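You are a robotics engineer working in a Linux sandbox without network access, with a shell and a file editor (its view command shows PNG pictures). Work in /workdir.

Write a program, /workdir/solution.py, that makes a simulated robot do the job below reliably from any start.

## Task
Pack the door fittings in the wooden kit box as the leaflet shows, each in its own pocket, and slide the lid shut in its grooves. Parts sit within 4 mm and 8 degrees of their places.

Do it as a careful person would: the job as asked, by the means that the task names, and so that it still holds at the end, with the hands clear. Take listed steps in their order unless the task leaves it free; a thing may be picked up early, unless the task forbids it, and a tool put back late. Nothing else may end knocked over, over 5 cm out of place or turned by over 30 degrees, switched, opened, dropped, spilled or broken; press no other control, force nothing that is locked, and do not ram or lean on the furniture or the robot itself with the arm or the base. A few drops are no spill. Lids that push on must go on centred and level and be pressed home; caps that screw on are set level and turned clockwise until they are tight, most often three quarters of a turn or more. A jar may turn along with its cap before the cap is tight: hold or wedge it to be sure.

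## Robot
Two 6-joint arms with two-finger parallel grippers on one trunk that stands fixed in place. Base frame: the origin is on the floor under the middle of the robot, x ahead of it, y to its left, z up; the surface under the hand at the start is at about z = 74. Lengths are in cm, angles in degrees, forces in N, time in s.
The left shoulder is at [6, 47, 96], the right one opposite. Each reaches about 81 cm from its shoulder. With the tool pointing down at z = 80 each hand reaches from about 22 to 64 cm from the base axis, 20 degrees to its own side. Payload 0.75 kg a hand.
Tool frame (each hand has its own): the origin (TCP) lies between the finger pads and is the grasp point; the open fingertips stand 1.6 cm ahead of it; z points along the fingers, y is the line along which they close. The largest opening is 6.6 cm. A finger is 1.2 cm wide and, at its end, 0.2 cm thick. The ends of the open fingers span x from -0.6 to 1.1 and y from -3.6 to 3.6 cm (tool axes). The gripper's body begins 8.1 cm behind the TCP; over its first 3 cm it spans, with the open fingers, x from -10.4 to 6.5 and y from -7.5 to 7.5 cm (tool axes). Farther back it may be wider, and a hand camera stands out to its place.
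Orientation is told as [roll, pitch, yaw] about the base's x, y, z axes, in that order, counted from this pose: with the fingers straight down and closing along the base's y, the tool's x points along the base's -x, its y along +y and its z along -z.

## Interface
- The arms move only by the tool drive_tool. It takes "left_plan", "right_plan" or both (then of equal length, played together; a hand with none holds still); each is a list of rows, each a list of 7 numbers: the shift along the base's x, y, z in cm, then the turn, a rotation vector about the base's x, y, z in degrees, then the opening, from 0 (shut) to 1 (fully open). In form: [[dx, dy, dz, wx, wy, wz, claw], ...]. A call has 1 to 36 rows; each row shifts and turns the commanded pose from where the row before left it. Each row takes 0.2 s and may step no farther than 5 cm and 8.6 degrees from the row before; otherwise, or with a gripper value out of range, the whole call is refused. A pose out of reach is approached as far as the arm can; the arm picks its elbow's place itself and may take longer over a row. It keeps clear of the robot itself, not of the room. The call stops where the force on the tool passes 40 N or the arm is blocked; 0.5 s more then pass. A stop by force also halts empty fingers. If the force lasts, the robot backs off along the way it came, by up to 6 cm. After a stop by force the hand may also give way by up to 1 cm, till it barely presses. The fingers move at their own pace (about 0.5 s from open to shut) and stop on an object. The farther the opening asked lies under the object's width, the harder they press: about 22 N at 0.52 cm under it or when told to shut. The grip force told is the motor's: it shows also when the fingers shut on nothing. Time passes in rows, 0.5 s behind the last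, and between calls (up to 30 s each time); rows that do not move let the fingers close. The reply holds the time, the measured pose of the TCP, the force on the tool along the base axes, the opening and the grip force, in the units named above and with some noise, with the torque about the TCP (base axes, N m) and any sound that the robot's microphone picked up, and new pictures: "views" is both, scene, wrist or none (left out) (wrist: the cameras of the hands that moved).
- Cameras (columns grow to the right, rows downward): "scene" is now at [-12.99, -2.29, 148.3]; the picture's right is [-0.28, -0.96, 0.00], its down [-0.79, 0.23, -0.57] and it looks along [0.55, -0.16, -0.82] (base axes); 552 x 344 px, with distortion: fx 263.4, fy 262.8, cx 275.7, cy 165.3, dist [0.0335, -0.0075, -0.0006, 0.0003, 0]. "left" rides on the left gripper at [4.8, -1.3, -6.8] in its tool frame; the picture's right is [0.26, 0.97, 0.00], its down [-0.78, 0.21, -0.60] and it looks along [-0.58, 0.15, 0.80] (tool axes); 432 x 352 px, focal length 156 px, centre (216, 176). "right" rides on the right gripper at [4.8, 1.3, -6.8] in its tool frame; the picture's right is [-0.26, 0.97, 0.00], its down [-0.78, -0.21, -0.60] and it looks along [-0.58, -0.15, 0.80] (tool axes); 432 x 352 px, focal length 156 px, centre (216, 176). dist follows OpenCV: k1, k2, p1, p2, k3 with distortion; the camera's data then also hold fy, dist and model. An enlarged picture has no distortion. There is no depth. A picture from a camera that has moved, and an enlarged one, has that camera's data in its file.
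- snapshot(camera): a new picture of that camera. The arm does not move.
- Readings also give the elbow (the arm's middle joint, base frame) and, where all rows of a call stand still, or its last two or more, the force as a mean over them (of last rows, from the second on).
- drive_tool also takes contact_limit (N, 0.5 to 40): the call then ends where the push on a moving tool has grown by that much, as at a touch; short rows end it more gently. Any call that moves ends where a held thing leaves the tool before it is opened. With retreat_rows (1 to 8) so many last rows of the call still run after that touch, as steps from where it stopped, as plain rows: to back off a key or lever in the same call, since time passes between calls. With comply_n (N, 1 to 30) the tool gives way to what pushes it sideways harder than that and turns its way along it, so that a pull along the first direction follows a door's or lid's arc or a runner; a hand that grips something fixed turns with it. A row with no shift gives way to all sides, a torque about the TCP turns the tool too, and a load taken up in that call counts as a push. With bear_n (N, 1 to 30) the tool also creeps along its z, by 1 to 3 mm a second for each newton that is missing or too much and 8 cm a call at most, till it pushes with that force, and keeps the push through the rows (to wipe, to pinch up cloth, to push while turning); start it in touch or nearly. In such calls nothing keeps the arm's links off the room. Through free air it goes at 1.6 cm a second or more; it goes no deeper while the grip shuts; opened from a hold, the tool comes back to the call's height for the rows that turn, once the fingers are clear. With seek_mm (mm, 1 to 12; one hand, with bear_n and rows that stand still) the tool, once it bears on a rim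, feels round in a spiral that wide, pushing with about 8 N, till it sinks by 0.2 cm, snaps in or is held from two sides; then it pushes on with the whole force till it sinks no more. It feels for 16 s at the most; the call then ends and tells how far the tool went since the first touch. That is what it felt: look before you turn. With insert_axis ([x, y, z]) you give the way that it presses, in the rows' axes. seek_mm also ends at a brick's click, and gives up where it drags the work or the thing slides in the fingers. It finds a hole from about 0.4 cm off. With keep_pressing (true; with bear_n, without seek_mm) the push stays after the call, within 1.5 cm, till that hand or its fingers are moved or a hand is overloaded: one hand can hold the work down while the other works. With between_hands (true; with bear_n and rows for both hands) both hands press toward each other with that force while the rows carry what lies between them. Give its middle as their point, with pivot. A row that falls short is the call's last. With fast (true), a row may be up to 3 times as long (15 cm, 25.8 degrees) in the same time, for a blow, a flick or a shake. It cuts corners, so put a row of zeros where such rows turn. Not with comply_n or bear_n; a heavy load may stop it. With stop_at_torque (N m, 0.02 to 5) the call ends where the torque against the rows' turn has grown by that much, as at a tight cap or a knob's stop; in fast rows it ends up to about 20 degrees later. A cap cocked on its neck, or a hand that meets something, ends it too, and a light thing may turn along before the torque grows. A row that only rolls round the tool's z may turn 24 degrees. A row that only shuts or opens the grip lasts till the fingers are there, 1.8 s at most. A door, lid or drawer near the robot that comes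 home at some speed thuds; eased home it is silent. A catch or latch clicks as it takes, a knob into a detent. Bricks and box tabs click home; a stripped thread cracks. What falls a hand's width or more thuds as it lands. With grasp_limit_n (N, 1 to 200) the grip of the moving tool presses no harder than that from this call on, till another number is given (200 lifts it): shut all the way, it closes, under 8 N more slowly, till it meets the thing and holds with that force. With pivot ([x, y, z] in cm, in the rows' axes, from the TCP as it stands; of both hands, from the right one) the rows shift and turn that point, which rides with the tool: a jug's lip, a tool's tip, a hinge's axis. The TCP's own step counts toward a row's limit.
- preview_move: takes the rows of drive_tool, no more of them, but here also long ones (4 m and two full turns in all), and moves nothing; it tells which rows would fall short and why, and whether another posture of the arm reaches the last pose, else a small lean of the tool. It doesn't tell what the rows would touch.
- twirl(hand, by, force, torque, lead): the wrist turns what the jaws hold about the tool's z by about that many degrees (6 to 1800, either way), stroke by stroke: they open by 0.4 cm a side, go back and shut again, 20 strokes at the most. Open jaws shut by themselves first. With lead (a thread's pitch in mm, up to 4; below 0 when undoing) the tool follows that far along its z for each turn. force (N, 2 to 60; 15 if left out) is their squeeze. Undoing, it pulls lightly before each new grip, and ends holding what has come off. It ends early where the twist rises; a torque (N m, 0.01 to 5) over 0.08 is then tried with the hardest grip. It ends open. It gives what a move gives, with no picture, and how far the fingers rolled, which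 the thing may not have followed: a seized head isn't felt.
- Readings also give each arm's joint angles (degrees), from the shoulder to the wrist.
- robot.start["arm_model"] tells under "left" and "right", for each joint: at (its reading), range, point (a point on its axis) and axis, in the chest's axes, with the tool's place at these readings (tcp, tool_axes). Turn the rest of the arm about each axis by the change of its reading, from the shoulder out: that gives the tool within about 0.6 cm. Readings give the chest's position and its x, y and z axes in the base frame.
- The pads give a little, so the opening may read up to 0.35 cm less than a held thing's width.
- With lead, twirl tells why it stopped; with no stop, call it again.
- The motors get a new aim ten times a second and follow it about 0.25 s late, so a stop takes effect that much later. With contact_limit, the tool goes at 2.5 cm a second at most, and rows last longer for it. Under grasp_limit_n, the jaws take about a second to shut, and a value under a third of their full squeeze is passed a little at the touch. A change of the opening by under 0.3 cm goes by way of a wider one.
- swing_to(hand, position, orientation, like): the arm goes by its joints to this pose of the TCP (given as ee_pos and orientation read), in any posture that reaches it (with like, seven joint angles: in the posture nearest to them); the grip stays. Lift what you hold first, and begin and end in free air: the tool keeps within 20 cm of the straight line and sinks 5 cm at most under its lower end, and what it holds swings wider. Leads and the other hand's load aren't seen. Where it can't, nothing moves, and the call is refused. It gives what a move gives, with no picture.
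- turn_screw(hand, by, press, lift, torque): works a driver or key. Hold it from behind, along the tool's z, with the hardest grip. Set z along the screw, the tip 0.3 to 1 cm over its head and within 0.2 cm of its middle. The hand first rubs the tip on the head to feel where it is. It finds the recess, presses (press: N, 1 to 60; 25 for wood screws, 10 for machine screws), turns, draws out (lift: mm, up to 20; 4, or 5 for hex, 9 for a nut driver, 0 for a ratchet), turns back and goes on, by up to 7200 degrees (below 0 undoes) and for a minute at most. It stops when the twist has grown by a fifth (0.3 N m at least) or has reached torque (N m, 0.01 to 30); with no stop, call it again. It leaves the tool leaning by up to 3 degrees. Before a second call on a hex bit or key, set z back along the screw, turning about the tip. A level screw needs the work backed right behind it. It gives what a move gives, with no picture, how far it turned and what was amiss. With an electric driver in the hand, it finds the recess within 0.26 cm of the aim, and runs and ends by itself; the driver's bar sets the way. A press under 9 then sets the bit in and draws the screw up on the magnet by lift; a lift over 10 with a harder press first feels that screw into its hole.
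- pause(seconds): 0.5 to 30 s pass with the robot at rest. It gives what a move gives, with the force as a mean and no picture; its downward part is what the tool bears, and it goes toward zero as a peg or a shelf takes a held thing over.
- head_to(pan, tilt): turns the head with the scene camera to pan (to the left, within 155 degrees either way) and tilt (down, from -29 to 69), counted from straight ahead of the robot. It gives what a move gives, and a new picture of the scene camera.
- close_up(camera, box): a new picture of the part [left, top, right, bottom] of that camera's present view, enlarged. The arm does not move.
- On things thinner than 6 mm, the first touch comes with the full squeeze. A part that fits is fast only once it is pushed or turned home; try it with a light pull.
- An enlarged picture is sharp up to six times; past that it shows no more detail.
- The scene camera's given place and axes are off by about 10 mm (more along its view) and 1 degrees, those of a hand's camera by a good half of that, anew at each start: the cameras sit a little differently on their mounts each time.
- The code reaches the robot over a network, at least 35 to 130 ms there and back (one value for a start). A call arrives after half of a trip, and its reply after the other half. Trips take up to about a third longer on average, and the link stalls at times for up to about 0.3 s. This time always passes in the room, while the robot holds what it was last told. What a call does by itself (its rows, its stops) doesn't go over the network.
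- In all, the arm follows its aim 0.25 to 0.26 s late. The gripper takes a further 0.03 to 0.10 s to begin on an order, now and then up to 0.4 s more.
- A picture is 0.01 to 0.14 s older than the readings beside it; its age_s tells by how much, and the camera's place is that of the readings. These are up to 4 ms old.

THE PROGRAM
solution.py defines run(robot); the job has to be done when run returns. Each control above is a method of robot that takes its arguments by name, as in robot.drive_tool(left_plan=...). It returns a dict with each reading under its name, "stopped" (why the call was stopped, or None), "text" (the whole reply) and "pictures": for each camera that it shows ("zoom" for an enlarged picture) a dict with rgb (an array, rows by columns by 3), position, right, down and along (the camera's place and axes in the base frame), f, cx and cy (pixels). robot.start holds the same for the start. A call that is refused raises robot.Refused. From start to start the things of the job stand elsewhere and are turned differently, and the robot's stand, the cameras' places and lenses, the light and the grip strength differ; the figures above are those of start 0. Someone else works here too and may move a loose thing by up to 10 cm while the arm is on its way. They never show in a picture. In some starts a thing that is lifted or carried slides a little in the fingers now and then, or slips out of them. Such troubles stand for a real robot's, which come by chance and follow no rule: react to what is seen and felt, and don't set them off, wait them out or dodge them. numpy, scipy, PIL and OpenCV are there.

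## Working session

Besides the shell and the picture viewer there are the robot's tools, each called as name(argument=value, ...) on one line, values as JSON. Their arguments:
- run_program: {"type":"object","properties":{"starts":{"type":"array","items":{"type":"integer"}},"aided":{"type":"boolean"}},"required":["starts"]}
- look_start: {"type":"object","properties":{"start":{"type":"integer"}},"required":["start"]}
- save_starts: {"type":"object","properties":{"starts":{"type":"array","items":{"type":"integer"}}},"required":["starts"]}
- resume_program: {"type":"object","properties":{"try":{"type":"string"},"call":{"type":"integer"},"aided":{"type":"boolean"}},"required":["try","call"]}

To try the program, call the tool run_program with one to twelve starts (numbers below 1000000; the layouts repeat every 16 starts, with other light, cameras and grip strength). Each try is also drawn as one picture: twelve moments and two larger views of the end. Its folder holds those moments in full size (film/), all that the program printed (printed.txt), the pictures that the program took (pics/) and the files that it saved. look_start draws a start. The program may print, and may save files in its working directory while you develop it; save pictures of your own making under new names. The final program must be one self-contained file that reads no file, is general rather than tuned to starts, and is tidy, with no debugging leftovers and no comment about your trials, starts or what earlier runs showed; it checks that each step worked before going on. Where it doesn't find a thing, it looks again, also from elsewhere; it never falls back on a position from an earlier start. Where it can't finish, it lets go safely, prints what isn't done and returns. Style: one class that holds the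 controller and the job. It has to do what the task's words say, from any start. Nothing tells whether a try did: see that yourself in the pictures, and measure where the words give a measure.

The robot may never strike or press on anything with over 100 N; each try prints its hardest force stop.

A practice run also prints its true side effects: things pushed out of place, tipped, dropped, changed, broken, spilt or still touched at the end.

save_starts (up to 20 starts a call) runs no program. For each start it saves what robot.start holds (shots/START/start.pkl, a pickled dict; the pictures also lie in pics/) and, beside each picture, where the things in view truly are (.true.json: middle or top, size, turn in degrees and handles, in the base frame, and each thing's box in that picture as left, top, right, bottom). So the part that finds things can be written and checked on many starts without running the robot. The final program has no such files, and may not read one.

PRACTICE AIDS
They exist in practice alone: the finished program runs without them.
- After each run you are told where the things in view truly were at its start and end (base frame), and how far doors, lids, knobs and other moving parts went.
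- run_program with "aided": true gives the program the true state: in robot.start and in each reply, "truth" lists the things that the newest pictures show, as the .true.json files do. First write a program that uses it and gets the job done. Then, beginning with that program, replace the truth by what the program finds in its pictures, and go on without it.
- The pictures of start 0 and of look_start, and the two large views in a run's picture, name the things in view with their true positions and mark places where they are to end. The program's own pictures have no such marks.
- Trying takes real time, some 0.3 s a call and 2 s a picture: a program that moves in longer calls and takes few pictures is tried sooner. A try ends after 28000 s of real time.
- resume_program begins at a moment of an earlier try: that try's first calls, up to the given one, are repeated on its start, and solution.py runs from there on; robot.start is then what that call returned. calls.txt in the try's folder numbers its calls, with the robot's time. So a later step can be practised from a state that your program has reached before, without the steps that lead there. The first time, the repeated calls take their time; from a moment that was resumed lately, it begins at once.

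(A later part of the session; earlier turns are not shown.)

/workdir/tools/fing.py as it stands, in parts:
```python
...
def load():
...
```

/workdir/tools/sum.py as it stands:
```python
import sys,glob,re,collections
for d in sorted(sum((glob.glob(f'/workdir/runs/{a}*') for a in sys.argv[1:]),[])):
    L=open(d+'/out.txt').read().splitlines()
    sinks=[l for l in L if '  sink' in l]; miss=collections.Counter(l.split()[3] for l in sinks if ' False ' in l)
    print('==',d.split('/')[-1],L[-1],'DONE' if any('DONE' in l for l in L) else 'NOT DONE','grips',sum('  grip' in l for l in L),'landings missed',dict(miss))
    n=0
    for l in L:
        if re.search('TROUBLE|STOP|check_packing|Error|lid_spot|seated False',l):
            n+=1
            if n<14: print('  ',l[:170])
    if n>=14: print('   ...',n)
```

run_program(starts=[1,2,6,4], aided=true)

```text
start 1: the program ran to its end; ended at 1257 s after 664 calls; force stops 0; side effects: none; picture: runs/024_start1/film.png
truly, at the start (base frame, cm): wooden kit box middle [61.1, -4.4, 77.4], turned 88.0 degrees; sliding lid middle [36.2, -4.5, 75.2], turned -89.0 degrees; wall spacer middle [33.6, 21.5, 75.9], turned 154.0 degrees; wall spacer middle [43.5, 19.3, 75.9], turned -159.0 degrees; wall spacer middle [30.0, 15.2, 75.9], turned -120.0 degrees; wall spacer middle [43.0, 13.7, 75.9], turned -45.0 degrees; coach screw middle [33.9, 26.9, 74.6], turned -97.0 degrees; coach screw middle [62.2, 20.8, 74.6], turned -103.0 degrees; coach screw middle [49.0, 32.7, 74.6], turned -79.0 degrees; coach screw middle [61.3, 13.4, 74.6], turned -86.0 degrees; track stop middle [52.4, -30.0, 75.8], turned -150.0 degrees; track stop middle [61.0, -37.4, 75.8], turned 142.0 degrees; anti-jump disc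 middle [46.0, -33.1, 74.9], turned 157.0 degrees; anti-jump disc middle [65.0, -29.3, 74.9], turned -58.0 degrees; floor guide middle [50.9, -23.9, 75.7], turned 114.0 degrees; wax pot middle [37.0, -32.5, 76.3], turned -146.0 degrees
truly, at the end (base frame, cm): wooden kit box middle [34.7, -7.6, 77.4], turned 87.0 degrees; sliding lid middle [35.2, -7.7, 80.8], turned -93.0 degrees; wall spacer middle [28.8, -18.6, 76.5], turned -147.0 degrees; wall spacer middle [28.9, -14.0, 76.5], turned -173.0 degrees; wall spacer middle [29.2, -9.4, 76.5], turned 177.0 degrees; wall spacer middle [29.3, -4.8, 76.5], turned -114.0 degrees; coach screw middle [37.9, -19.6, 76.0], turned 87.0 degrees; coach screw middle [38.1, -16.7, 76.0], turned 87.0 degrees; coach screw middle [38.2, -14.0, 76.0], turned 87.0 degrees; track stop middle [34.6, -5.0, 76.4], turned 88.0 degrees; track stop middle [34.9, 2.2, 76.4], turned -92.0 degrees; anti-jump disc middle [40.2, -6.7, 76.1], turned -173.0 degrees; anti-jump disc middle [40.4, -1.5, 76.1], turned -25.0 degrees; wax pot middle [29.9, 2.6, 76.9], turned -49.0 degrees

start 2: the program ran to its end; ended at 651 s after 290 calls; force stops 0; side effects: kit screw2 is still touched; picture: runs/024_start2/film.png
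truly, at the start (base frame, cm): wooden kit box middle [64.5, -10.9, 77.4], turned -96.0 degrees; sliding lid middle [40.7, -15.9, 75.2], turned -91.0 degrees; wall spacer middle [48.2, 18.9, 75.9], turned -108.0 degrees; wall spacer middle [35.4, 23.9, 75.9], turned 99.0 degrees; wall spacer middle [38.7, 4.1, 75.9], turned -113.0 degrees; wall spacer middle [44.9, 24.5, 75.9], turned 102.0 degrees; coach screw middle [68.3, 16.7, 74.6], turned 72.0 degrees; coach screw middle [58.2, 19.2, 76.0], turned -90.0 degrees; coach screw middle [47.9, 10.7, 74.6], turned 154.0 degrees; coach screw middle [55.5, 26.5, 74.6], turned -85.0 degrees; track stop middle [60.2, -33.1, 75.8], turned 96.0 degrees; track stop middle [41.9, -36.4, 75.8], turned 17.0 degrees; anti-jump disc middle [49.6, -39.5, 74.9], turned 95.0 degrees; anti-jump disc middle [44.7, -48.6, 74.9], turned -152.0 degrees; floor guide middle [71.9, -33.5, 75.7], turned -50.0 degrees; wax pot middle [65.7, -36.9, 76.3], turned -20.0 degrees
truly, at the end (base frame, cm): wooden kit box middle [30.7, -3.2, 77.6], turned -76.0 degrees; sliding lid middle [35.4, -37.6, 75.2], turned -115.0 degrees; wall spacer middle [48.2, 18.9, 75.9], turned -108.0 degrees; wall spacer middle [35.4, 23.9, 75.9], turned 99.0 degrees; coach screw middle [68.3, 16.7, 74.6], turned 72.0 degrees; coach screw middle [24.5, 7.4, 75.5], turned -76.0 degrees; coach screw middle [24.5, 7.4, 76.7], turned -76.0 degrees; coach screw middle [55.5, 26.5, 74.6], turned -85.0 degrees; track stop middle [60.2, -33.1, 75.8], turned 96.0 degrees; track stop middle [53.0, -46.9, 75.8], turned -90.0 degrees; anti-jump disc middle [49.6, -39.5, 74.9], turned 95.0 degrees; anti-jump disc middle [44.7, -48.6, 74.9], turned -152.0 degrees; floor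 guide middle [71.9, -33.5, 75.7], turned -50.0 degrees; wax pot middle [65.7, -36.9, 76.3], turned -20.0 degrees; screw rest middle [58.2, 17.6, 75.0], turned -90.0 degrees
EXC )
  File "solution.py", line 1651, in sight
    raise Trouble(f'the {kind.name} is not where it was')
<run_path>.Trouble: the box is not where it was

start 6: the program ran to its end; ended at 860 s after 417 calls; force stops 0; side effects: none; picture: runs/024_start6/film.png
truly, at the start (base frame, cm): wooden kit box middle [54.5, -0.3, 77.4], turned -93.0 degrees; sliding lid middle [32.6, -4.1, 75.2], turned -95.0 degrees; wall spacer middle [32.5, 36.4, 75.9], turned -34.0 degrees; wall spacer middle [36.0, 27.3, 75.9], turned 162.0 degrees; wall spacer middle [40.2, 19.2, 75.9], turned -92.0 degrees; wall spacer middle [32.7, 21.5, 75.9], turned -146.0 degrees; coach screw middle [27.5, 21.1, 74.6], turned 174.0 degrees; coach screw middle [58.6, 29.8, 74.6], turned -85.0 degrees; coach screw middle [51.6, 35.2, 74.6], turned 90.0 degrees; coach screw middle [57.8, 22.9, 74.6], turned 150.0 degrees; track stop middle [58.7, -20.7, 75.8], turned 113.0 degrees; track stop middle [52.5, -38.5, 75.8], turned -114.0 degrees; anti-jump disc middle [37.0, -36.3, 74.9], turned -81.0 degrees; anti-jump disc middle [26.1, -34.1, 74.9], turned -26.0 degrees; floor guide middle [41.1, -29.4, 75.7], turned -84.0 degrees; wax pot middle [60.3, -33.5, 76.3], turned -171.0 degrees
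truly, at the end (base frame, cm): wooden kit box middle [46.1, -4.5, 77.4], turned -89.0 degrees; sliding lid middle [45.7, -4.5, 80.8], turned -89.0 degrees; wall spacer middle [51.7, -7.0, 76.5], turned -131.0 degrees; coach screw middle [42.3, 4.3, 76.0], turned -89.0 degrees; coach screw middle [42.3, 1.6, 76.0], turned -89.0 degrees; coach screw middle [42.6, -1.2, 76.2], turned -89.0 degrees; track stop middle [46.4, -14.5, 76.4], turned 91.0 degrees; track stop middle [46.3, -7.3, 76.4], turned -89.0 degrees; anti-jump disc middle [40.8, -5.9, 76.1], turned -44.0 degrees; wax pot middle [51.5, -14.5, 76.9], turned -132.0 degrees; nylon wheel middle [29.0, -90.5, 74.9], turned -90.0 degrees

start 4: the program ran to its end; ended at 579 s after 307 calls; force stops 1, the hardest at 52 N; side effects: none; picture: runs/024_start4/film.png
truly, at the start (base frame, cm): wooden kit box middle [58.9, -8.4, 77.4], turned -89.0 degrees; sliding lid middle [37.5, -2.8, 75.2], turned -85.0 degrees; wall spacer middle [38.0, 28.8, 75.9], turned 13.0 degrees; wall spacer middle [37.5, 17.8, 75.9], turned 102.0 degrees; wall spacer middle [39.4, 24.0, 75.9], turned -131.0 degrees; wall spacer middle [42.2, 16.4, 75.9], turned 99.0 degrees; coach screw middle [46.4, 24.8, 74.6], turned -177.0 degrees; coach screw middle [53.2, 24.2, 76.0], turned -90.0 degrees; coach screw middle [63.0, 25.5, 74.6], turned 41.0 degrees; coach screw middle [61.4, 14.7, 74.6], turned -72.0 degrees; track stop middle [54.7, -36.0, 75.8], turned -92.0 degrees; track stop middle [38.7, -26.6, 75.8], turned -10.0 degrees; anti-jump disc middle [35.9, -37.9, 74.9], turned -142.0 degrees; anti-jump disc middle [46.0, -34.9, 74.9], turned 55.0 degrees; floor guide middle [49.7, -41.5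, 75.7], turned -164.0 degrees; wax pot middle [56.5, -27.6, 76.3], turned -65.0 degrees
truly, at the end (base frame, cm): wooden kit box middle [36.2, -2.2, 77.4], turned -92.0 degrees; sliding lid middle [32.4, -42.7, 75.2], turned -90.0 degrees; wall spacer middle [38.0, 28.8, 75.9], turned 13.0 degrees; wall spacer middle [37.5, 17.8, 75.9], turned 102.0 degrees; wall spacer middle [39.4, 24.0, 75.9], turned -131.0 degrees; wall spacer middle [42.2, 16.4, 75.9], turned 99.0 degrees; coach screw middle [44.9, 17.0, 74.6], turned -160.0 degrees; coach screw middle [32.9, 9.7, 76.0], turned -92.0 degrees; coach screw middle [32.8, 6.9, 76.0], turned -92.0 degrees; coach screw middle [32.7, 4.1, 76.0], turned -92.0 degrees; track stop middle [54.7, -36.0, 75.8], turned -92.0 degrees; track stop middle [35.5, -23.5, 75.8], turned 90.0 degrees; anti-jump disc middle [46.9, -27.5, 74.9], turned -142.0 degrees; anti-jump disc middle [46.0, -34.9, 74.9], turned 55.0 degrees; floor guide middle [49.7, -41.5, 75.7], turned -164.0 degrees; wax pot middle [56.5, -27.6, 76.3], turned -65.0 degrees
EXC ", line 1688, in take
    raise Trouble(f'there is no way to grip the {thing.kind.name}')
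<run_path>.Trouble: there is no way to grip the coach screw
```

```bash
cd /workdir && python3 tools/sum.py 024
```

```text
== 024_start1 [664 1257] END real 1768 cpu 152 DONE grips 28 landings missed {}
   [30 96]   lid_spot [ 32. -43.] -90 inland 8.2 room 2.0
   [39 129]   lid_spot [ 32. -43.] -90 inland 8.2 room 2.0
   [115 306] TROUBLE the box is not where it was in ['pack', 'take', 'sight_neighbours', 'sight']
   [153 389] TROUBLE the fingers do not get round the coach screw in ['pack', 'take', 'g', 'grip']
   [253 576]   STOP stopped in row 9 (right hand): the held thing left the tool; the commanded pose is now the measured one
   [253 576] TROUBLE stopped in row 9 (right hand): the held thing left the tool; the commanded pose is now the measured one in ['pack', 'insert', 'travel', 'follow']
   [346 731]   STOP stopped in row 9 (right hand): the held thing left the tool; the commanded pose is now the measured one
   [346 731] TROUBLE stopped in row 9 (right hand): the held thing left the tool; the commanded pose is now the measured one in ['pack', 'insert', 'travel', 'follow']
   [396 826] TROUBLE the lid is not where it was in ['pack', 'take', 'sight_neighbours', 'sight']
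   [467 944]   STOP stopped in row 9 (left hand): the held thing left the tool; the commanded pose is now the measured one
   [467 944] TROUBLE stopped in row 9 (left hand): the held thing left the tool; the commanded pose is now the measured one in ['pack', 'insert', 'travel', 'follow']
   [572 1100] TROUBLE the wall spacer does not find its pocket in ['persist', 'pack', 'pack', 'insert']
   [624 1185]   check_packing empty 0 TRUE-OFF ['coach screw [ 0.09 -0.26  0.  ] tilt 30', 'coach screw [ 0.1  -0.29  0.  ] tilt 0', 'wall spacer [-0.24 -0.19 -0.05] tilt 0'
== 024_start2 [290 651] END real 791 cpu 97 NOT DONE grips 13 landings missed {}
   [30 97]   lid_spot [ 35.5 -38.5] -114 inland 6.0 room 2.3
   [40 129]   lid_spot [ 35.5 -38.5] -114 inland 6.0 room 2.3
   [51 153]   lid_spot [ 36.  -37.5] -114 inland 6.5 room 2.8
   [61 181]   lid_spot [ 36.  -37.5] -114 inland 6.5 room 5.0
   [98 262]   inspect coach screw seated False TRUE [-0.14  0.13  0.  ] yaw 0 tilt 30
   [102 272] TROUBLE the fingers missed the coach screw in ['pack', 'take', 'g', 'grip']
   [114 297] TROUBLE the screw rest is not where it was in ['pack', 'take', 'sight_neighbours', 'sight']
   [118 310] TROUBLE the box is not where it was in ['insert', 'aim_at', 'find_box', 'sight']
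   [135 347] TROUBLE the screw rest is not where it was in ['pack', 'take', 'sight_neighbours', 'sight']
   [139 359]   STOP stopped in row 31 (left hand): the held thing left the tool; the commanded pose is now the measured one
   [139 359] TROUBLE stopped in row 31 (left hand): the held thing left the tool; the commanded pose is now the measured one in ['pack', 'insert', 'travel', 'follow']
   [150 383] TROUBLE the coach screw is not where it was in ['pack', 'take', 'sight_neighbours', 'sight']
   [171 420] TROUBLE the box is not where it was in ['insert', 'aim_at', 'find_box', 'sight']
   ... 18
== 024_start4 [307 578] END real 757 cpu 114 NOT DONE grips 9 landings missed {}
   [30 95]   lid_spot [ 32.  -42.5] -90 inland 8.1 room 0.6
   [39 133]   lid_spot [ 32.  -42.5] -90 inland 8.1 room 0.6
   [50 165]   lid_spot [ 32.  -42.5] -90 inland 8.1 room 2.0
   [127 311] TROUBLE the coach screw does not find its pocket in ['persist', 'pack', 'pack', 'insert']
   [133 322]   STOP stopped in row 2 (left hand): the force on the tool passed its limit at 52 N (the readings are from after the stop); the commanded pose is now the measur
   [193 422]   STOP stopped in row 9 (left hand): the held thing left the tool; the commanded pose is now the measured one
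   [193 422] TROUBLE stopped in row 9 (left hand): the held thing left the tool; the commanded pose is now the measured one in ['pack', 'insert', 'travel', 'follow']
   [257 521] TROUBLE there is no way to grip the coach screw in ['persist', 'pack', 'pack', 'take']
   [265 530] TROUBLE there is no way to grip the coach screw in ['persist', 'pack', 'pack', 'take']
   [272 538] TROUBLE there is no way to grip the coach screw in ['persist', 'pack', 'pack', 'take']
   [279 546] TROUBLE there is no way to grip the coach screw in ['persist', 'pack', 'pack', 'take']
   [286 553] TROUBLE there is no way to grip the coach screw in ['persist', 'pack', 'pack', 'take']
   [293 562] TROUBLE there is no way to grip the coach screw in ['persist', 'pack', 'pack', 'take']
   ... 15
== 024_start6 [417 860] END real 1193 cpu 102 DONE grips 21 landings missed {}
   [30 97]   lid_spot [ 28. -36.] -90 inland 6.2 room 1.5
   [32 117] TROUBLE the floor guide is not where it was in ['make_room', 'take', 'sight_neighbours', 'sight']
   [39 130]   lid_spot [ 28. -36.] -90 inland 6.2 room 1.5
   [48 151]   lid_spot [ 28. -36.] -90 inland 6.2 room 2.0
   [202 477] TROUBLE the lid is not where it was in ['pack', 'take', 'sight_neighbours', 'sight']
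   [387 789]   check_packing empty 0 TRUE-OFF ['coach screw [0.07 0.27 0.2 ] tilt 5']
```

```bash
cd /workdir && sed -i "s/l.split()\[3\] for l in sinks if ' False ' in l/l.split()[3] for l in sinks if l.split()[4]=='False'/" tools/sum.py; grep -v -E '    fit|settle|CK|watch_lid|search' runs/024_start1/out.txt | cut -c1-175 | sed 's/stopped in row.*the held/HELD/; s/; the commanded.*//' | head -150
```

```text
[30 96] cal [61.25 -5.13 74.  ] [36.26 -4.79 74.  ]
[30 96] stock lid:0.3 box:0.7 pot:0.6 disc:0.9 disc:0.6 stop:0.8 stop:0.9 spacer:0.5 spacer:0.6 spacer:0.6 spacer:0.6 screw:0.7 screw:0.9 screw:0.9 screw:0.9 guide:0.7 lacking
[30 96]   lid_spot [ 32. -43.] -90 inland 8.2 room 2.0
[34 121]   grip wax pot at [ 36.62 -32.88  76.3 ] right cost 0.1 tilt 0 final True op 4.8->2.96 held-plan [ 0.03  0.   -0.04  0.   -0.11  0.  ]
[39 129]   set_down [ 50.38 -39.88  76.3 ] -15
[39 129]   lid_spot [ 32. -43.] -90 inland 8.2 room 2.0
[42 139]   grip lid at [36.29 -4.69 74.  ] right cost 0.9 tilt 0 final True op 3.3->1.52 held-plan [ 0.07  0.   -0.09  0.   -0.14  0.  ]
[46 149]   set_down [ 32. -43.  74.] -90
[51 160]   grip box at [61.12 -5.14 74.  ] right cost 2.2 tilt 19 final True op 2.6->0.86 held-plan [0.09 0.   0.02 0.   0.03 0.  ]
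[60 176] stock lid:0.5 box:0.3 pot:0.8 disc:0.9 disc:0.6 stop:0.8 stop:0.9 spacer:0.5 spacer:0.6 spacer:0.6 spacer:0.6 screw:0.7 screw:0.9 screw:0.9 screw:0.9 guide:0.7 lackin
[64 190]   grip coach screw at [34.35 26.63 74.59] left cost 21.8 tilt 29 final False op 1.9->0.78 held-plan [ 0.32  0.    0.09  0.    0.89 -0.  ]
[70 200]   set_down [53.38  0.12 74.59] -150
[78 224]   grip coach screw at [53.76 -0.29 74.59] right cost 8.3 tilt 23 final True op 1.9->0.78 held-plan [-0.09  0.    0.25  0.    0.06 -0.  ]
[98 254]   inspect coach screw seated True TRUE [-0.1  -0.06  0.  ] yaw 0 tilt 24
[105 277]   grip coach screw at [49.51 32.14 74.59] left cost 20.4 tilt 20 final False op 1.9->0.78 held-plan [ 0.31  0.    0.04 -0.    0.38  0.  ]
[111 289]   set_down [53.38 -0.12 74.59] 180
[115 306] TROUBLE the box is not where it was in ['pack', 'take', 'sight_neighbours', 'sight']
[118 311]   grip coach screw at [53.51 -0.19 74.59] right cost 6.0 tilt 24 final True op 1.9->0.78 held-plan [ 0.15  0.    0.16  0.   -0.03 -0.  ]
[136 338]   inspect coach screw seated True TRUE [ 0.1  -0.06  0.  ] yaw 0 tilt 0
[142 359]   grip coach screw at [61.61 12.73 74.59] left cost 19.3 tilt 27 final False op 2.5->0.78 held-plan [-0.01  0.    0.11  0.   -0.    0.  ]
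[148 369]   set_down [53.38 -0.12 74.59] -150
[153 389] TROUBLE the fingers do not get round the coach screw in ['pack', 'take', 'g', 'grip']
[169 428]   grip coach screw at [53.51 -0.19 74.59] right cost 8.2 tilt 23 final True op 1.9->0.82 held-plan [-0.09  0.    0.29  0.    0.03 -0.  ]
[198 466]   inspect coach screw seated True TRUE [ 0.   -0.06  0.  ] yaw 0 tilt 0
[204 487]   grip coach screw at [62.49 20.03 74.59] left cost 14.6 tilt 17 final False op 2.5->0.78 held-plan [0.25 0.   0.17 0.   0.28 0.  ]
[210 498]   set_down [42.38 26.88 74.59] -30
[215 511]   grip coach screw at [42.42 26.96 74.59] left cost 5.7 tilt 24 final True op 1.9->0.78 held-plan [ 0.07  0.    0.24 -0.    0.28  0.  ]
[246 554]   inspect coach screw seated True TRUE [-0.1  -0.06  0.  ] yaw 0 tilt 0
[252 574]   grip floor guide at [ 50.74 -24.51  75.7 ] right cost 8.6 tilt 20 final True op 2.2->0.51 held-plan [-0.01  0.    0.11  0.   -0.3   0.  ]
[253 576]   STOP HELD thing left the tool
[253 576] TROUBLE HELD thing left the tool
[267 612]   grip floor guide at [ 51.41 -24.99  75.7 ] right cost 9.1 tilt 20 final True op 2.2->0.51 held-plan [0.02 0.   0.01 0.   0.06 0.  ]
[294 648]   inspect floor guide seated True TRUE [-0.1  -0.   -0.05] yaw 0 tilt 0
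[298 658]   grip anti-jump disc at [ 45.69 -33.63  74.91] right cost 0.1 tilt 0 final True op 5.1->3.24 held-plan [ 0.06  0.   -0.04  0.   -0.04  0.  ]
[309 672]   inspect anti-jump disc seated True TRUE [-0.1  -0.1  -0.03] yaw 100 tilt 0
[315 684]   grip anti-jump disc at [ 64.73 -30.17  74.91] right cost 1.8 tilt 10 final True op 5.1->3.28 held-plan [ 0.12  0.   -0.31  0.   -0.18  0.  ]
[341 719]   inspect anti-jump disc seated True TRUE [ 0.1  -0.1  -0.03] yaw -113 tilt 0
[345 728]   grip track stop at [ 60.48 -38.15  75.8 ] right cost 0.6 tilt 0 final True op 4.1->2.34 held-plan [ 0.09  0.    0.26  0.   -0.48  0.  ]
[346 731]   STOP HELD thing left the tool
[346 731] TROUBLE HELD thing left the tool
[359 761]   grip track stop at [ 52.14 -30.66  75.8 ] right cost 0.4 tilt 0 final True op 4.1->2.34 held-plan [-0.05  0.   -0.02  0.   -0.41  0.  ]
[384 796]   inspect track stop seated True TRUE [-0.1  -0.   -0.05] yaw 0 tilt 0
[388 808]   grip track stop at [ 60.04 -40.5   75.2 ] right cost 21.0 tilt 30 final False op 5.3->3.55 held-plan [-0.16  0.   -0.    0.   -0.04  0.  ]
[394 820]   set_down [ 48.12 -31.12  75.8 ] 180
[396 826] TROUBLE the lid is not where it was in ['pack', 'take', 'sight_neighbours', 'sight']
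[398 830]   grip track stop at [ 48.42 -30.9   75.8 ] right cost 1.9 tilt 9 final True op 4.1->2.34 held-plan [-0.17  0.    0.16  0.   -0.14  0.  ]
[444 894]   inspect track stop seated True TRUE [ 0.    0.1  -0.05] yaw -180 tilt 0
[448 904]   grip wax pot at [ 50.26 -39.69  76.3 ] right cost 1.7 tilt 0 final True op 3.8->1.95 held-plan [0.12 0.   0.14 0.   0.26 0.  ]
[460 922]   inspect wax pot seated True TRUE [ 0.   -0.   -0.05] yaw -136 tilt 0
[466 942]   grip wall spacer at [34.05 21.19 75.91] left cost 10.1 tilt 29 final True op 4.3->2.54 held-plan [-0.08  0.   -0.01  0.    0.07  0.  ]
[467 944]   STOP HELD thing left the tool
[467 944] TROUBLE HELD thing left the tool
[480 966]   grip wall spacer at [34.1  21.26 75.91] left cost 10.1 tilt 30 final True op 4.3->2.5 held-plan [-0.03  0.    0.12  0.   -0.06  0.  ]
[493 983]   inspect wall spacer seated True TRUE [-0.1  -0.   -0.05] yaw 125 tilt 0
[497 993]   grip wall spacer at [43.81 18.9  75.91] left cost 5.7 tilt 30 final True op 4.3->2.5 held-plan [-0.07  0.   -0.09  0.   -0.21  0.  ]
[509 1009]   inspect wall spacer seated True TRUE [-0.1  -0.02 -0.05] yaw 100 tilt 0
[513 1019]   grip wall spacer at [30.29 14.95 75.91] left cost 1.9 tilt 10 final True op 4.3->2.54 held-plan [-0.16  0.    0.    0.    0.08  0.  ]
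[572 1100] TROUBLE the wall spacer does not find its pocket in ['persist', 'pack', 'pack', 'insert']
[579 1112]   set_down [42.62 20.88 75.91] 90
[592 1132]   grip wall spacer at [42.83 20.65 75.91] left cost 1.6 tilt 9 final True op 4.3->2.54 held-plan [-0.11  0.   -0.07  0.    0.05  0.  ]
[605 1152]   inspect wall spacer seated True TRUE [-0.2  -0.04 -0.05] yaw 90 tilt 0
[609 1161]   grip wall spacer at [43.31 13.3  75.91] left cost 0.4 tilt 0 final True op 4.3->2.54 held-plan [0.02 0.   0.05 0.   0.25 0.  ]
[622 1179]   inspect wall spacer seated True TRUE [-0.1   0.14 -0.05] yaw 159 tilt 0
[624 1185]   check_packing empty 0 TRUE-OFF ['coach screw [ 0.09 -0.26  0.  ] tilt 30', 'coach screw [ 0.1  -0.29  0.  ] tilt 0', 'wall spacer [-0.24 -0.19 -0.05] tilt 0']
[628 1201]   grip box at [35.12 -5.25 74.  ] right cost 0.1 tilt 0 final True op 2.6->0.86 held-plan [0.12 0.   0.01 0.   0.26 0.  ]
[634 1215]   grip lid at [ 31.71 -43.12  74.  ] right cost 2.3 tilt 20 final True op 3.3->1.52 held-plan [-0.05  0.    0.04  0.   -0.35  0.  ]
[664 1257] DONE
[664 1257] END real 1768 cpu 152
```

```bash
cd /workdir && cat > tools/log.sh <<'E'
# log.sh RUN FROM TO [fits]
P='    fit|settle|CK|watch_lid|search'; [ -n "$4" ] && P='CK'
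awk -v a=$2 -v b=$3 '{n=substr($1,2)+0} n>=a && n<=b' /workdir/runs/$1/out.txt | grep -v -E "$P" | sed 's/stopped in row.*the held/HELD/; s/; the commanded.*//; s/  */ /g; s/\[ /[/g; s/ \]/]/g; s/coach //g; s/held-plan/hp/' | cut -c1-165
E
chmod +x tools/log.sh; tools/log.sh 024_start2 30 300; echo; tools/log.sh 024_start4 60 260
```

```text
[30 97] cal [64.84 -11.15 74.] [41.02 -16.11 74.]
[30 97] stock lid:0.4 box:0.4 pot:0.4 disc:0.4 disc:0.5 stop:0.4 stop:0.4 spacer:0.4 spacer:0.4 spacer:0.4 spacer:0.4 screw:0.4 screw:0.5 screw:0.4 screw:0.8 guide:0
[30 97] lid_spot [35.5 -38.5] -114 inland 6.0 room 2.3
[34 120] grip wall spacer at [39.06 4.01 75.91] left cost 0.1 tilt 0 final True op 4.3->2.53 hp [0.05 0. -0.19 0. 0.08 0.]
[40 129] set_down [40.38 17.88 75.91] 90
[40 129] lid_spot [35.5 -38.5] -114 inland 6.0 room 2.3
[45 143] grip screw at [48.28 10.55 74.59] left cost 4.4 tilt 24 final True op 1.9->0.77 hp [0.1 0. 0.16 -0. 0.17 -0.]
[51 153] set_down [69.38 23.12 74.59] 90
[51 153] lid_spot [36. -37.5] -114 inland 6.5 room 2.8
[56 171] grip track stop at [42.25 -36.54 75.8] right cost 0.1 tilt 0 final True op 4.1->2.35 hp [-0.04 0. -0.08 0. 0.12 0.]
[61 181] set_down [53.38 -47.12 75.8] -90
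[61 181] lid_spot [36. -37.5] -114 inland 6.5 room 5.0
[64 190] grip lid at [41.1 -16. 74.] right cost 0.2 tilt 0 final True op 3.3->1.54 hp [0.11 0. -0.02 0. 0.23 0.]
[68 200] set_down [36. -37.5 74.] -114
[71 210] grip box at [64.78 -11.16 74.] right cost 1.7 tilt 19 final True op 2.6->0.88 hp [0.02 0. -0.01 0. 0.21 0.]
[80 227] stock lid:0.4 box:0.3 pot:0.4 disc:0.4 disc:0.5 stop:0.4 stop:0.4 spacer:0.4 spacer:0.5 spacer:0.4 spacer:0.4 screw:0.4 screw:0.5 screw:0.5 screw:0.8 guide:
[84 243] grip screw at [58.46 18.91 76.48] left cost 8.8 tilt 27 final True op 1.7->0.77 hp [0.05 0. -0.01 -0. 0.27 0.]
[98 262] inspect screw seated False TRUE [-0.14 0.13 0.] yaw 0 tilt 30
[102 272] TROUBLE the fingers missed the screw in ['pack', 'take', 'g', 'grip']
[114 297] TROUBLE the screw rest is not where it was in ['pack', 'take', 'sight_neighbours', 'sight']
[117 303] grip screw at [69.68 22.86 74.59] left cost 10.7 tilt 30 final True op 1.9->0.77 hp [0.19 0. 0.17 0. 0.39 0.]
[118 310] TROUBLE the box is not where it was in ['insert', 'aim_at', 'find_box', 'sight']
[125 326] set_down [69.38 23.12 74.59] 120
[135 347] TROUBLE the screw rest is not where it was in ['pack', 'take', 'sight_neighbours', 'sight']
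[138 352] grip screw at [69.84 22.97 74.59] left cost 9.4 tilt 30 final True op 1.9->0.77 hp [0.23 0. 0.15 0. 0.33 0.]
[139 359] STOP HELD thing left the tool
[139 359] TROUBLE HELD thing left the tool
[150 383] TROUBLE the screw is not where it was in ['pack', 'take', 'sight_neighbours', 'sight']
[153 390] grip screw at [40.41 11.95 74.59] left cost 4.8 tilt 20 final True op 1.9->0.79 hp [0.11 0. 0.25 0. 0.07 0.]
[171 420] TROUBLE the box is not where it was in ['insert', 'aim_at', 'find_box', 'sight']
[178 434] set_down [50.88 5.88 74.59] 150
[188 454] TROUBLE the screw rest is not where it was in ['pack', 'take', 'sight_neighbours', 'sight']
[191 460] grip screw at [51.22 5.54 74.59] left cost 4.8 tilt 20 final True op 1.9->0.77 hp [0.08 0. 0.16 0. 0.11 0.]
[200 479] TROUBLE the box is not where it was in ['insert', 'aim_at', 'find_box', 'sight']
[207 493] set_down [50.38 6.12 74.59] 150
[220 517] grip screw at [50.76 5.83 74.59] left cost 5.1 tilt 20 final True op 1.7->0.79 hp [0.02 0. 0.16 0. 0.32 0.]
[230 537] TROUBLE the box is not where it was in ['insert', 'aim_at', 'find_box', 'sight']
[237 551] set_down [50.88 6.12 74.59] 150
[250 575] grip screw at [51.12 5.91 74.59] left cost 4.8 tilt 20 final True op 1.9->0.79 hp [-0. 0. 0.21 0. 0.17 0.]
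[260 595] TROUBLE the box is not where it was in ['insert', 'aim_at', 'find_box', 'sight']
[267 608] set_down [45.88 10.38 74.59] 30
[280 633] grip screw at [46.07 10.19 74.59] left cost 5.2 tilt 19 final True op 1.9->0.79 hp [-0.1 0. 0.23 0. -0.2 -0.]
[290 651] TROUBLE the box is not where it was in ['insert', 'aim_at', 'find_box', 'sight']
[290 651] for kind,seat in k.empty_seats(): k.persist(k.pack,kind,seat)
[290 651] END real 791 cpu 97

[61 194] grip box at [61.29 -8.32 74.] right cost 1.6 tilt 20 final True op 2.6->0.86 hp [-0.04 0. 0.03 0. -0.06 0.]
[70 211] stock lid:0.4 box:0.6 pot:0.5 disc:0.5 disc:0.5 stop:0.5 stop:0.4 spacer:0.7 spacer:0.6 spacer:0.6 spacer:0.7 screw:0.6 screw:0.6 screw:0.7 screw:0.5 guide:
[76 232] grip screw at [52.24 24.35 76.21] left cost 10.3 tilt 24 final True op 1.7->0.79 hp [-0.26 0. -0.13 0. -0.05 -0.]
[127 311] TROUBLE the screw does not find its pocket in ['persist', 'pack', 'pack', 'insert']
[133 322] STOP stopped in row 2 (left hand): the force on the tool passed its limit at 52 N (the readings are from after the stop)
[134 324] set_down [29.88 18.88 74.59] 0
[149 357] grip screw at [30.16 18.72 74.59] left cost 5.4 tilt 20 final True op 1.9->0.77 hp [0.1 0. 0.24 -0. 0.22 0.]
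[188 408] inspect screw seated True TRUE [0.12 -0.07 0.] yaw 0 tilt 0
[192 419] grip screw at [45.69 24.85 74.59] left cost 1.2 tilt 2 final True op 1.9->0.79 hp [0.04 0. 0.14 0. -0.06 0.]
[193 422] STOP HELD thing left the tool
[193 422] TROUBLE HELD thing left the tool
[206 447] grip screw at [62.24 25.76 74.59] left cost 1.1 tilt 12 final True op 2.5->0.79 hp [0.02 0. 0.17 0. -0.19 0.]
[241 494] inspect screw seated True TRUE [0.02 -0.08 0.] yaw 0 tilt 0
[246 506] grip screw at [60.74 14.93 74.59] left cost 4.2 tilt 20 final True op 1.9->0.79 hp [0.16 0. 0.12 -0. 0.44 -0.]
[257 521] inspect screw seated True TRUE [0.03 -0.08 0.] yaw 0 tilt 0
[257 521] TROUBLE there is no way to grip the screw in ['persist', 'pack', 'pack', 'take']
```

View /workdir/runs/024_start2/film.png

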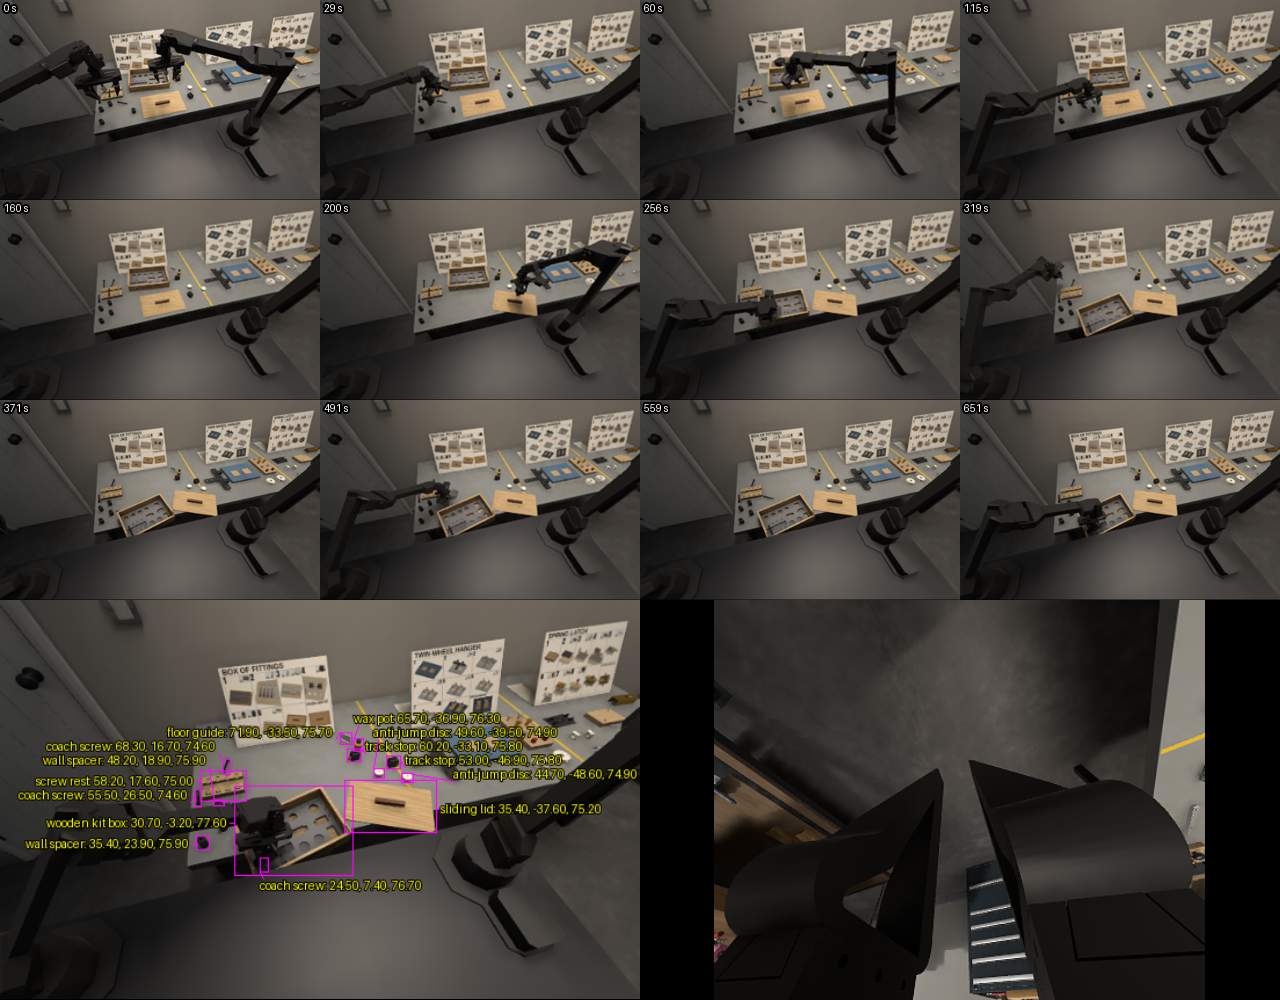

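```bash
cd /workdir && tools/log.sh 024_start2 84 106 1; cat tools/calls.py; python3 tools/calls.py 024_start2 96 108
```

```text
[84 243] grip screw at [58.46 18.91 76.48] left cost 8.8 tilt 27 final True op 1.7->0.77 hp [0.05 0. -0.01 -0. 0.27 0.]
[85 246] fit 085_150_box 0.85 446 [0.03 0.01 0.02 0.28 -0.04 0.39]
[86 246] fit 086_151_screw 0.57 56 [0.09 -0.03 -0.08 -0.04 -0.52 0.42]
[86 246] fit 086_152_screw 0.74 73 [0.12 0.02 -0.17 -0.1 0.15 1.16]
[87 249] fit 087_153_box 0.91 217 [0.05 0.04 0. 0.51 -0.22 -0.14]
[88 249] fit 088_154_screw 0.70 44 [-0.03 0.01 -0.01 -0. -0.41 -0.31]
[88 249] fit 088_155_screw 0.44 34 [0.36 -0.21 0.46 0.17 11.64 5.5]
[90 254] fit 090_156_box 0.89 224 [0.01 -0.02 0.03 0.42 -0.14 0.05]
[91 254] fit 091_157_screw 0.68 49 [0. 0.01 -0.01 0.03 0.1 -0.14]
[91 254] fit 091_158_screw 0.66 51 [0.15 0.06 -0.08 0.15 0.06 -0.34]
[94 258] fit 094_159_box 0.86 146 [-0.02 -0.01 0.04 0.06 0.02 -0.11]
[95 258] fit 095_160_screw 0.72 42 [0.01 -0. 0. -0.01 -0.44 -0.16]
[95 258] fit 095_161_screw 0.71 42 [0.1 0.05 -0.08 0.01 -1.09 -0.66]
[97 262] fit 097_162_box 0.83 404 [-0.05 -0.02 0.02 0.15 0.03 0.13]
[98 262] fit 098_163_screw 0.61 51 [0.02 0.02 0.05 -0.01 -0.51 1.3]
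[98 262] fit 098_164_screw 0.72 76 [-0.25 -0.13 0.68 0.1 5.21 2.06]
[98 262] inspect screw seated False TRUE [-0.14 0.13 0.] yaw 0 tilt 30
[100 266] fit 100_165_screw 0.71 78 [0.26 -0.05 0.06 0.29 0.28 0.24]
[100 266] fit 100_166_screw 0.82 82 [0.29 -0.09 0.2 -2.24 3.31 1.59]
[100 266] fit 100_167_screw 0.34 43 [-0.4 -0.14 0.09 0.27 -0.06 -2.84]
[100 266] fit 100_168_screw 0.54 90 [-0.03 -0.02 0.05 -7.46 12.59 -0.04]
[100 266] fit 100_169_box 0.88 536 [-0. -0.01 0.06 0.2 0.06 -0.14]
[101 271] settle miss(tool) [-0.03 -0.07 -0.04] [0.09 -0.15 -0.09]
[102 272] TROUBLE the fingers missed the screw in ['pack', 'take', 'g', 'grip']
[106 279] search screw lacking 0
import sys,pickle,numpy as np
np.set_printoptions(suppress=True,precision=2,linewidth=190)
log=pickle.load(open(f'/workdir/runs/{sys.argv[1]}/dbg/log.pkl','rb'))
for n,name,kw,r in log:
    if int(sys.argv[2])<=n<=int(sys.argv[3]) and name=='drive_tool':
        s='left' if 'left_plan' in kw else 'right'; p=np.array(kw[s+'_plan'])
        print(n,f"t{r['t']:.1f}",s[0],len(p),'sum',p[:,:6].sum(0),'claw',round(p[-1,6]*6.6,1),'->',np.array(r[s+'_ee_pos']),np.array(r[s+'_orientation']),'F',r[s+'_wrist_force'],'op',r[s+'_opening'],r[s+'_finger_force'],{k:v for k,v in kw.items() if 'plan' not in k and k!='views'} or '',(r['stopped'] or '')[:40])
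96 t259.6 l 2 sum [ 0.26 -0.52  1.11 -1.28 -0.57 -0.05] claw 1.5 -> [35.89  9.31 77.5 ] [ 24.2 -18.2 -13.1] F [-1.3, -0.3, -1.9] op 1.47 0.1  
97 t261.5 l 6 sum [ 0.01 -0.14  7.98 -1.13 -0.33  0.11] claw 1.5 -> [35.88  9.22 84.33] [ 24.5 -18.  -13.3] F [-0.4, 2.0, -7.4] op 1.47 0.0  
99 t266.1 l 13 sum [ 0.01  0.79 -4.13  1.95 24.96 11.16] claw 6.6 -> [36.22  9.38 82.46] [21.3  5.4 -1.7] F [3.0, -4.9, 4.2] op 6.6 0.0  
101 t270.6 l 13 sum [ 0.31 -0.07 -4.66  0.14  3.63  1.18] claw 1.7 -> [36.47  9.41 77.77] [21.3  9.2 -0.4] F [-1.9, 1.8, 2.7] op 1.72 0.1  
102 t271.7 l 2 sum [ 0.28 -0.44  1.18 -1.06 -0.92 -0.29] claw 0.0 -> [36.49  9.3  78.  ] [21.2  9.  -0.5] F [-6.7, 8.8, 1.2] op 0.0 24.5  
103 t272.7 l 2 sum [ 0.02 -0.11  0.23 -0.1  -0.2  -0.08] claw 0.6 -> [36.5   9.28 78.02] [21.1  9.  -0.5] F [-5.7, 7.2, -1.5] op 0.59 0.2  
104 t274.3 l 5 sum [ 0.11 -0.17  7.17 -1.21 -0.82  0.06] claw 0.6 -> [36.52  9.17 83.81] [21.3  9.1 -0.3] F [-0.1, -1.4, -6.9] op 0.59 0.1  
105 t275.2 r 1 sum [-0.03 -0.03  0.02  0.1  -0.13 -0.15] claw 1.6 -> [ -3.77 -85.74 104.  ] [   2.     0.2 -103.2] F [1.0, 2.4, -3.7] op 1.67 0.0  
106 t279.2 l 14 sum [ -3.17   3.35   5.05 -21.52   0.43 -52.28] claw 6.6 -> [33.7  12.09 89.92] [  1.2   1.5 -54.9] F [9.9, -14.1, -1.6] op 6.6 0.1  
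107 t284.4 l 17 sum [-14.47  36.5   14.32   0.92   1.16  56.54] claw 6.6 -> [ 19.58  48.38 105.88] [1.5 0.9 1.5] F [8.3, -0.5, 5.2] op 6.6 0.1  
```

```bash
cd /workdir && cat > tools/tr.py <<'E'
# tr.py RUN name [from to]: true pose changes of things
import sys,pickle,numpy as np
log=pickle.load(open(f'/workdir/runs/{sys.argv[1]}/dbg/log.pkl','rb')); seen=[]
a,b=(int(sys.argv[3]),int(sys.argv[4])) if len(sys.argv)>3 else (0,1e9)
for n,name,kw,r in log:
    for t in r.get('truth') or []:
        if sys.argv[2] in t['name']:
            c=np.r_[t['centre'],t['yaw']/10]
            if not any(np.abs(c-s).max()<float(sys.argv[5] if len(sys.argv)>5 else .35) for s in seen):
                seen.append(c)
                if a<=n<=b: print(n,name,t['centre'],t['yaw'],t['tilt'])
E
python3 tools/tr.py 024_start2 box; python3 tools/calls.py 024_start2 108 118; for s in 1 4 6; do echo s$s; python3 tools/tr.py 024_start$s box 0 999 1;  python3 tools/tr.py 024_start$s lid 0 330 1; done
```

```text
1 drive_tool [64.5, -10.9, 77.4] -96.0 0
72 drive_tool [38.7, -2.4, 77.4] -91.0 0
118 drive_tool [32.3, -2.9, 77.4] -77.0 0
139 drive_tool [30.8, -3.1, 77.4] -75.0 0
113 t297.3 l 24 sum [ 49.25 -24.97 -26.37 -19.8  -22.23  -3.29] claw 6.6 -> [68.52 23.67 79.13] [-18.8 -21.3   3. ] F [6.1, -2.9, 4.3] op 6.6 0.1  
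115 t301.0 l 10 sum [ 0.45 -0.37 -3.13 -0.32 -0.92  0.08] claw 1.9 -> [68.64 23.37 75.84] [-19.1 -21.6   3.2] F [-21.4, 7.5, 6.6] op 1.87 0.0  
116 t302.0 l 2 sum [-0.06  0.25 -0.44  0.47  0.33  0.08] claw 1.9 -> [68.66 23.36 75.82] [-18.7 -21.8   3. ] F [-19.9, 5.0, 10.2] op 1.87 0.1  
117 t303.1 l 2 sum [ 0.14 -0.22  1.14 -0.44 -0.67  0.08] claw 0.0 -> [68.67 23.29 75.73] [-19.  -21.8   3.2] F [11.3, -4.0, 0.8] op 0.77 32.8  
118 t310.5 l 34 sum [ -33.32  -13.86    6.93   37.4    30.81 -175.36] claw 0.0 -> [35.85  9.45 83.58] [ -22.7  -19.2 -176.1] F [-7.5, 9.5, 1.5] op 0.79 32.7  
s1
1 drive_tool [61.1, -4.4, 77.4] 88.0 0
52 drive_tool [35.2, -5.3, 77.4] 90.0 0
629 drive_tool [34.8, -7.6, 77.4] 87.0 0
1 drive_tool [36.2, -4.5, 75.2] -89.0 0
43 drive_tool [32.7, -42.5, 85.8] -89.0 1
44 drive_tool [32.1, -42.8, 75.2] -89.0 0
s4
1 drive_tool [58.9, -8.4, 77.4] -89.0 0
25 drive_tool [61.8, -8.6, 77.4] -89.0 0
62 drive_tool [35.9, -1.9, 77.4] -91.0 0
1 drive_tool [37.5, -2.8, 75.2] -85.0 0
55 drive_tool [32.4, -42.6, 85.9] -90.0 0
56 drive_tool [32.4, -42.7, 75.2] -90.0 0
s6
1 drive_tool [54.5, -0.3, 77.4] -93.0 0
59 drive_tool [34.8, -0.7, 77.4] -91.0 0
392 drive_tool [45.8, -4.6, 77.4] -88.0 0
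1 drive_tool [32.6, -4.1, 75.2] -95.0 0
52 drive_tool [27.3, -35.8, 85.7] 90.0 0
53 drive_tool [27.2, -36.0, 75.2] 90.0 0
```

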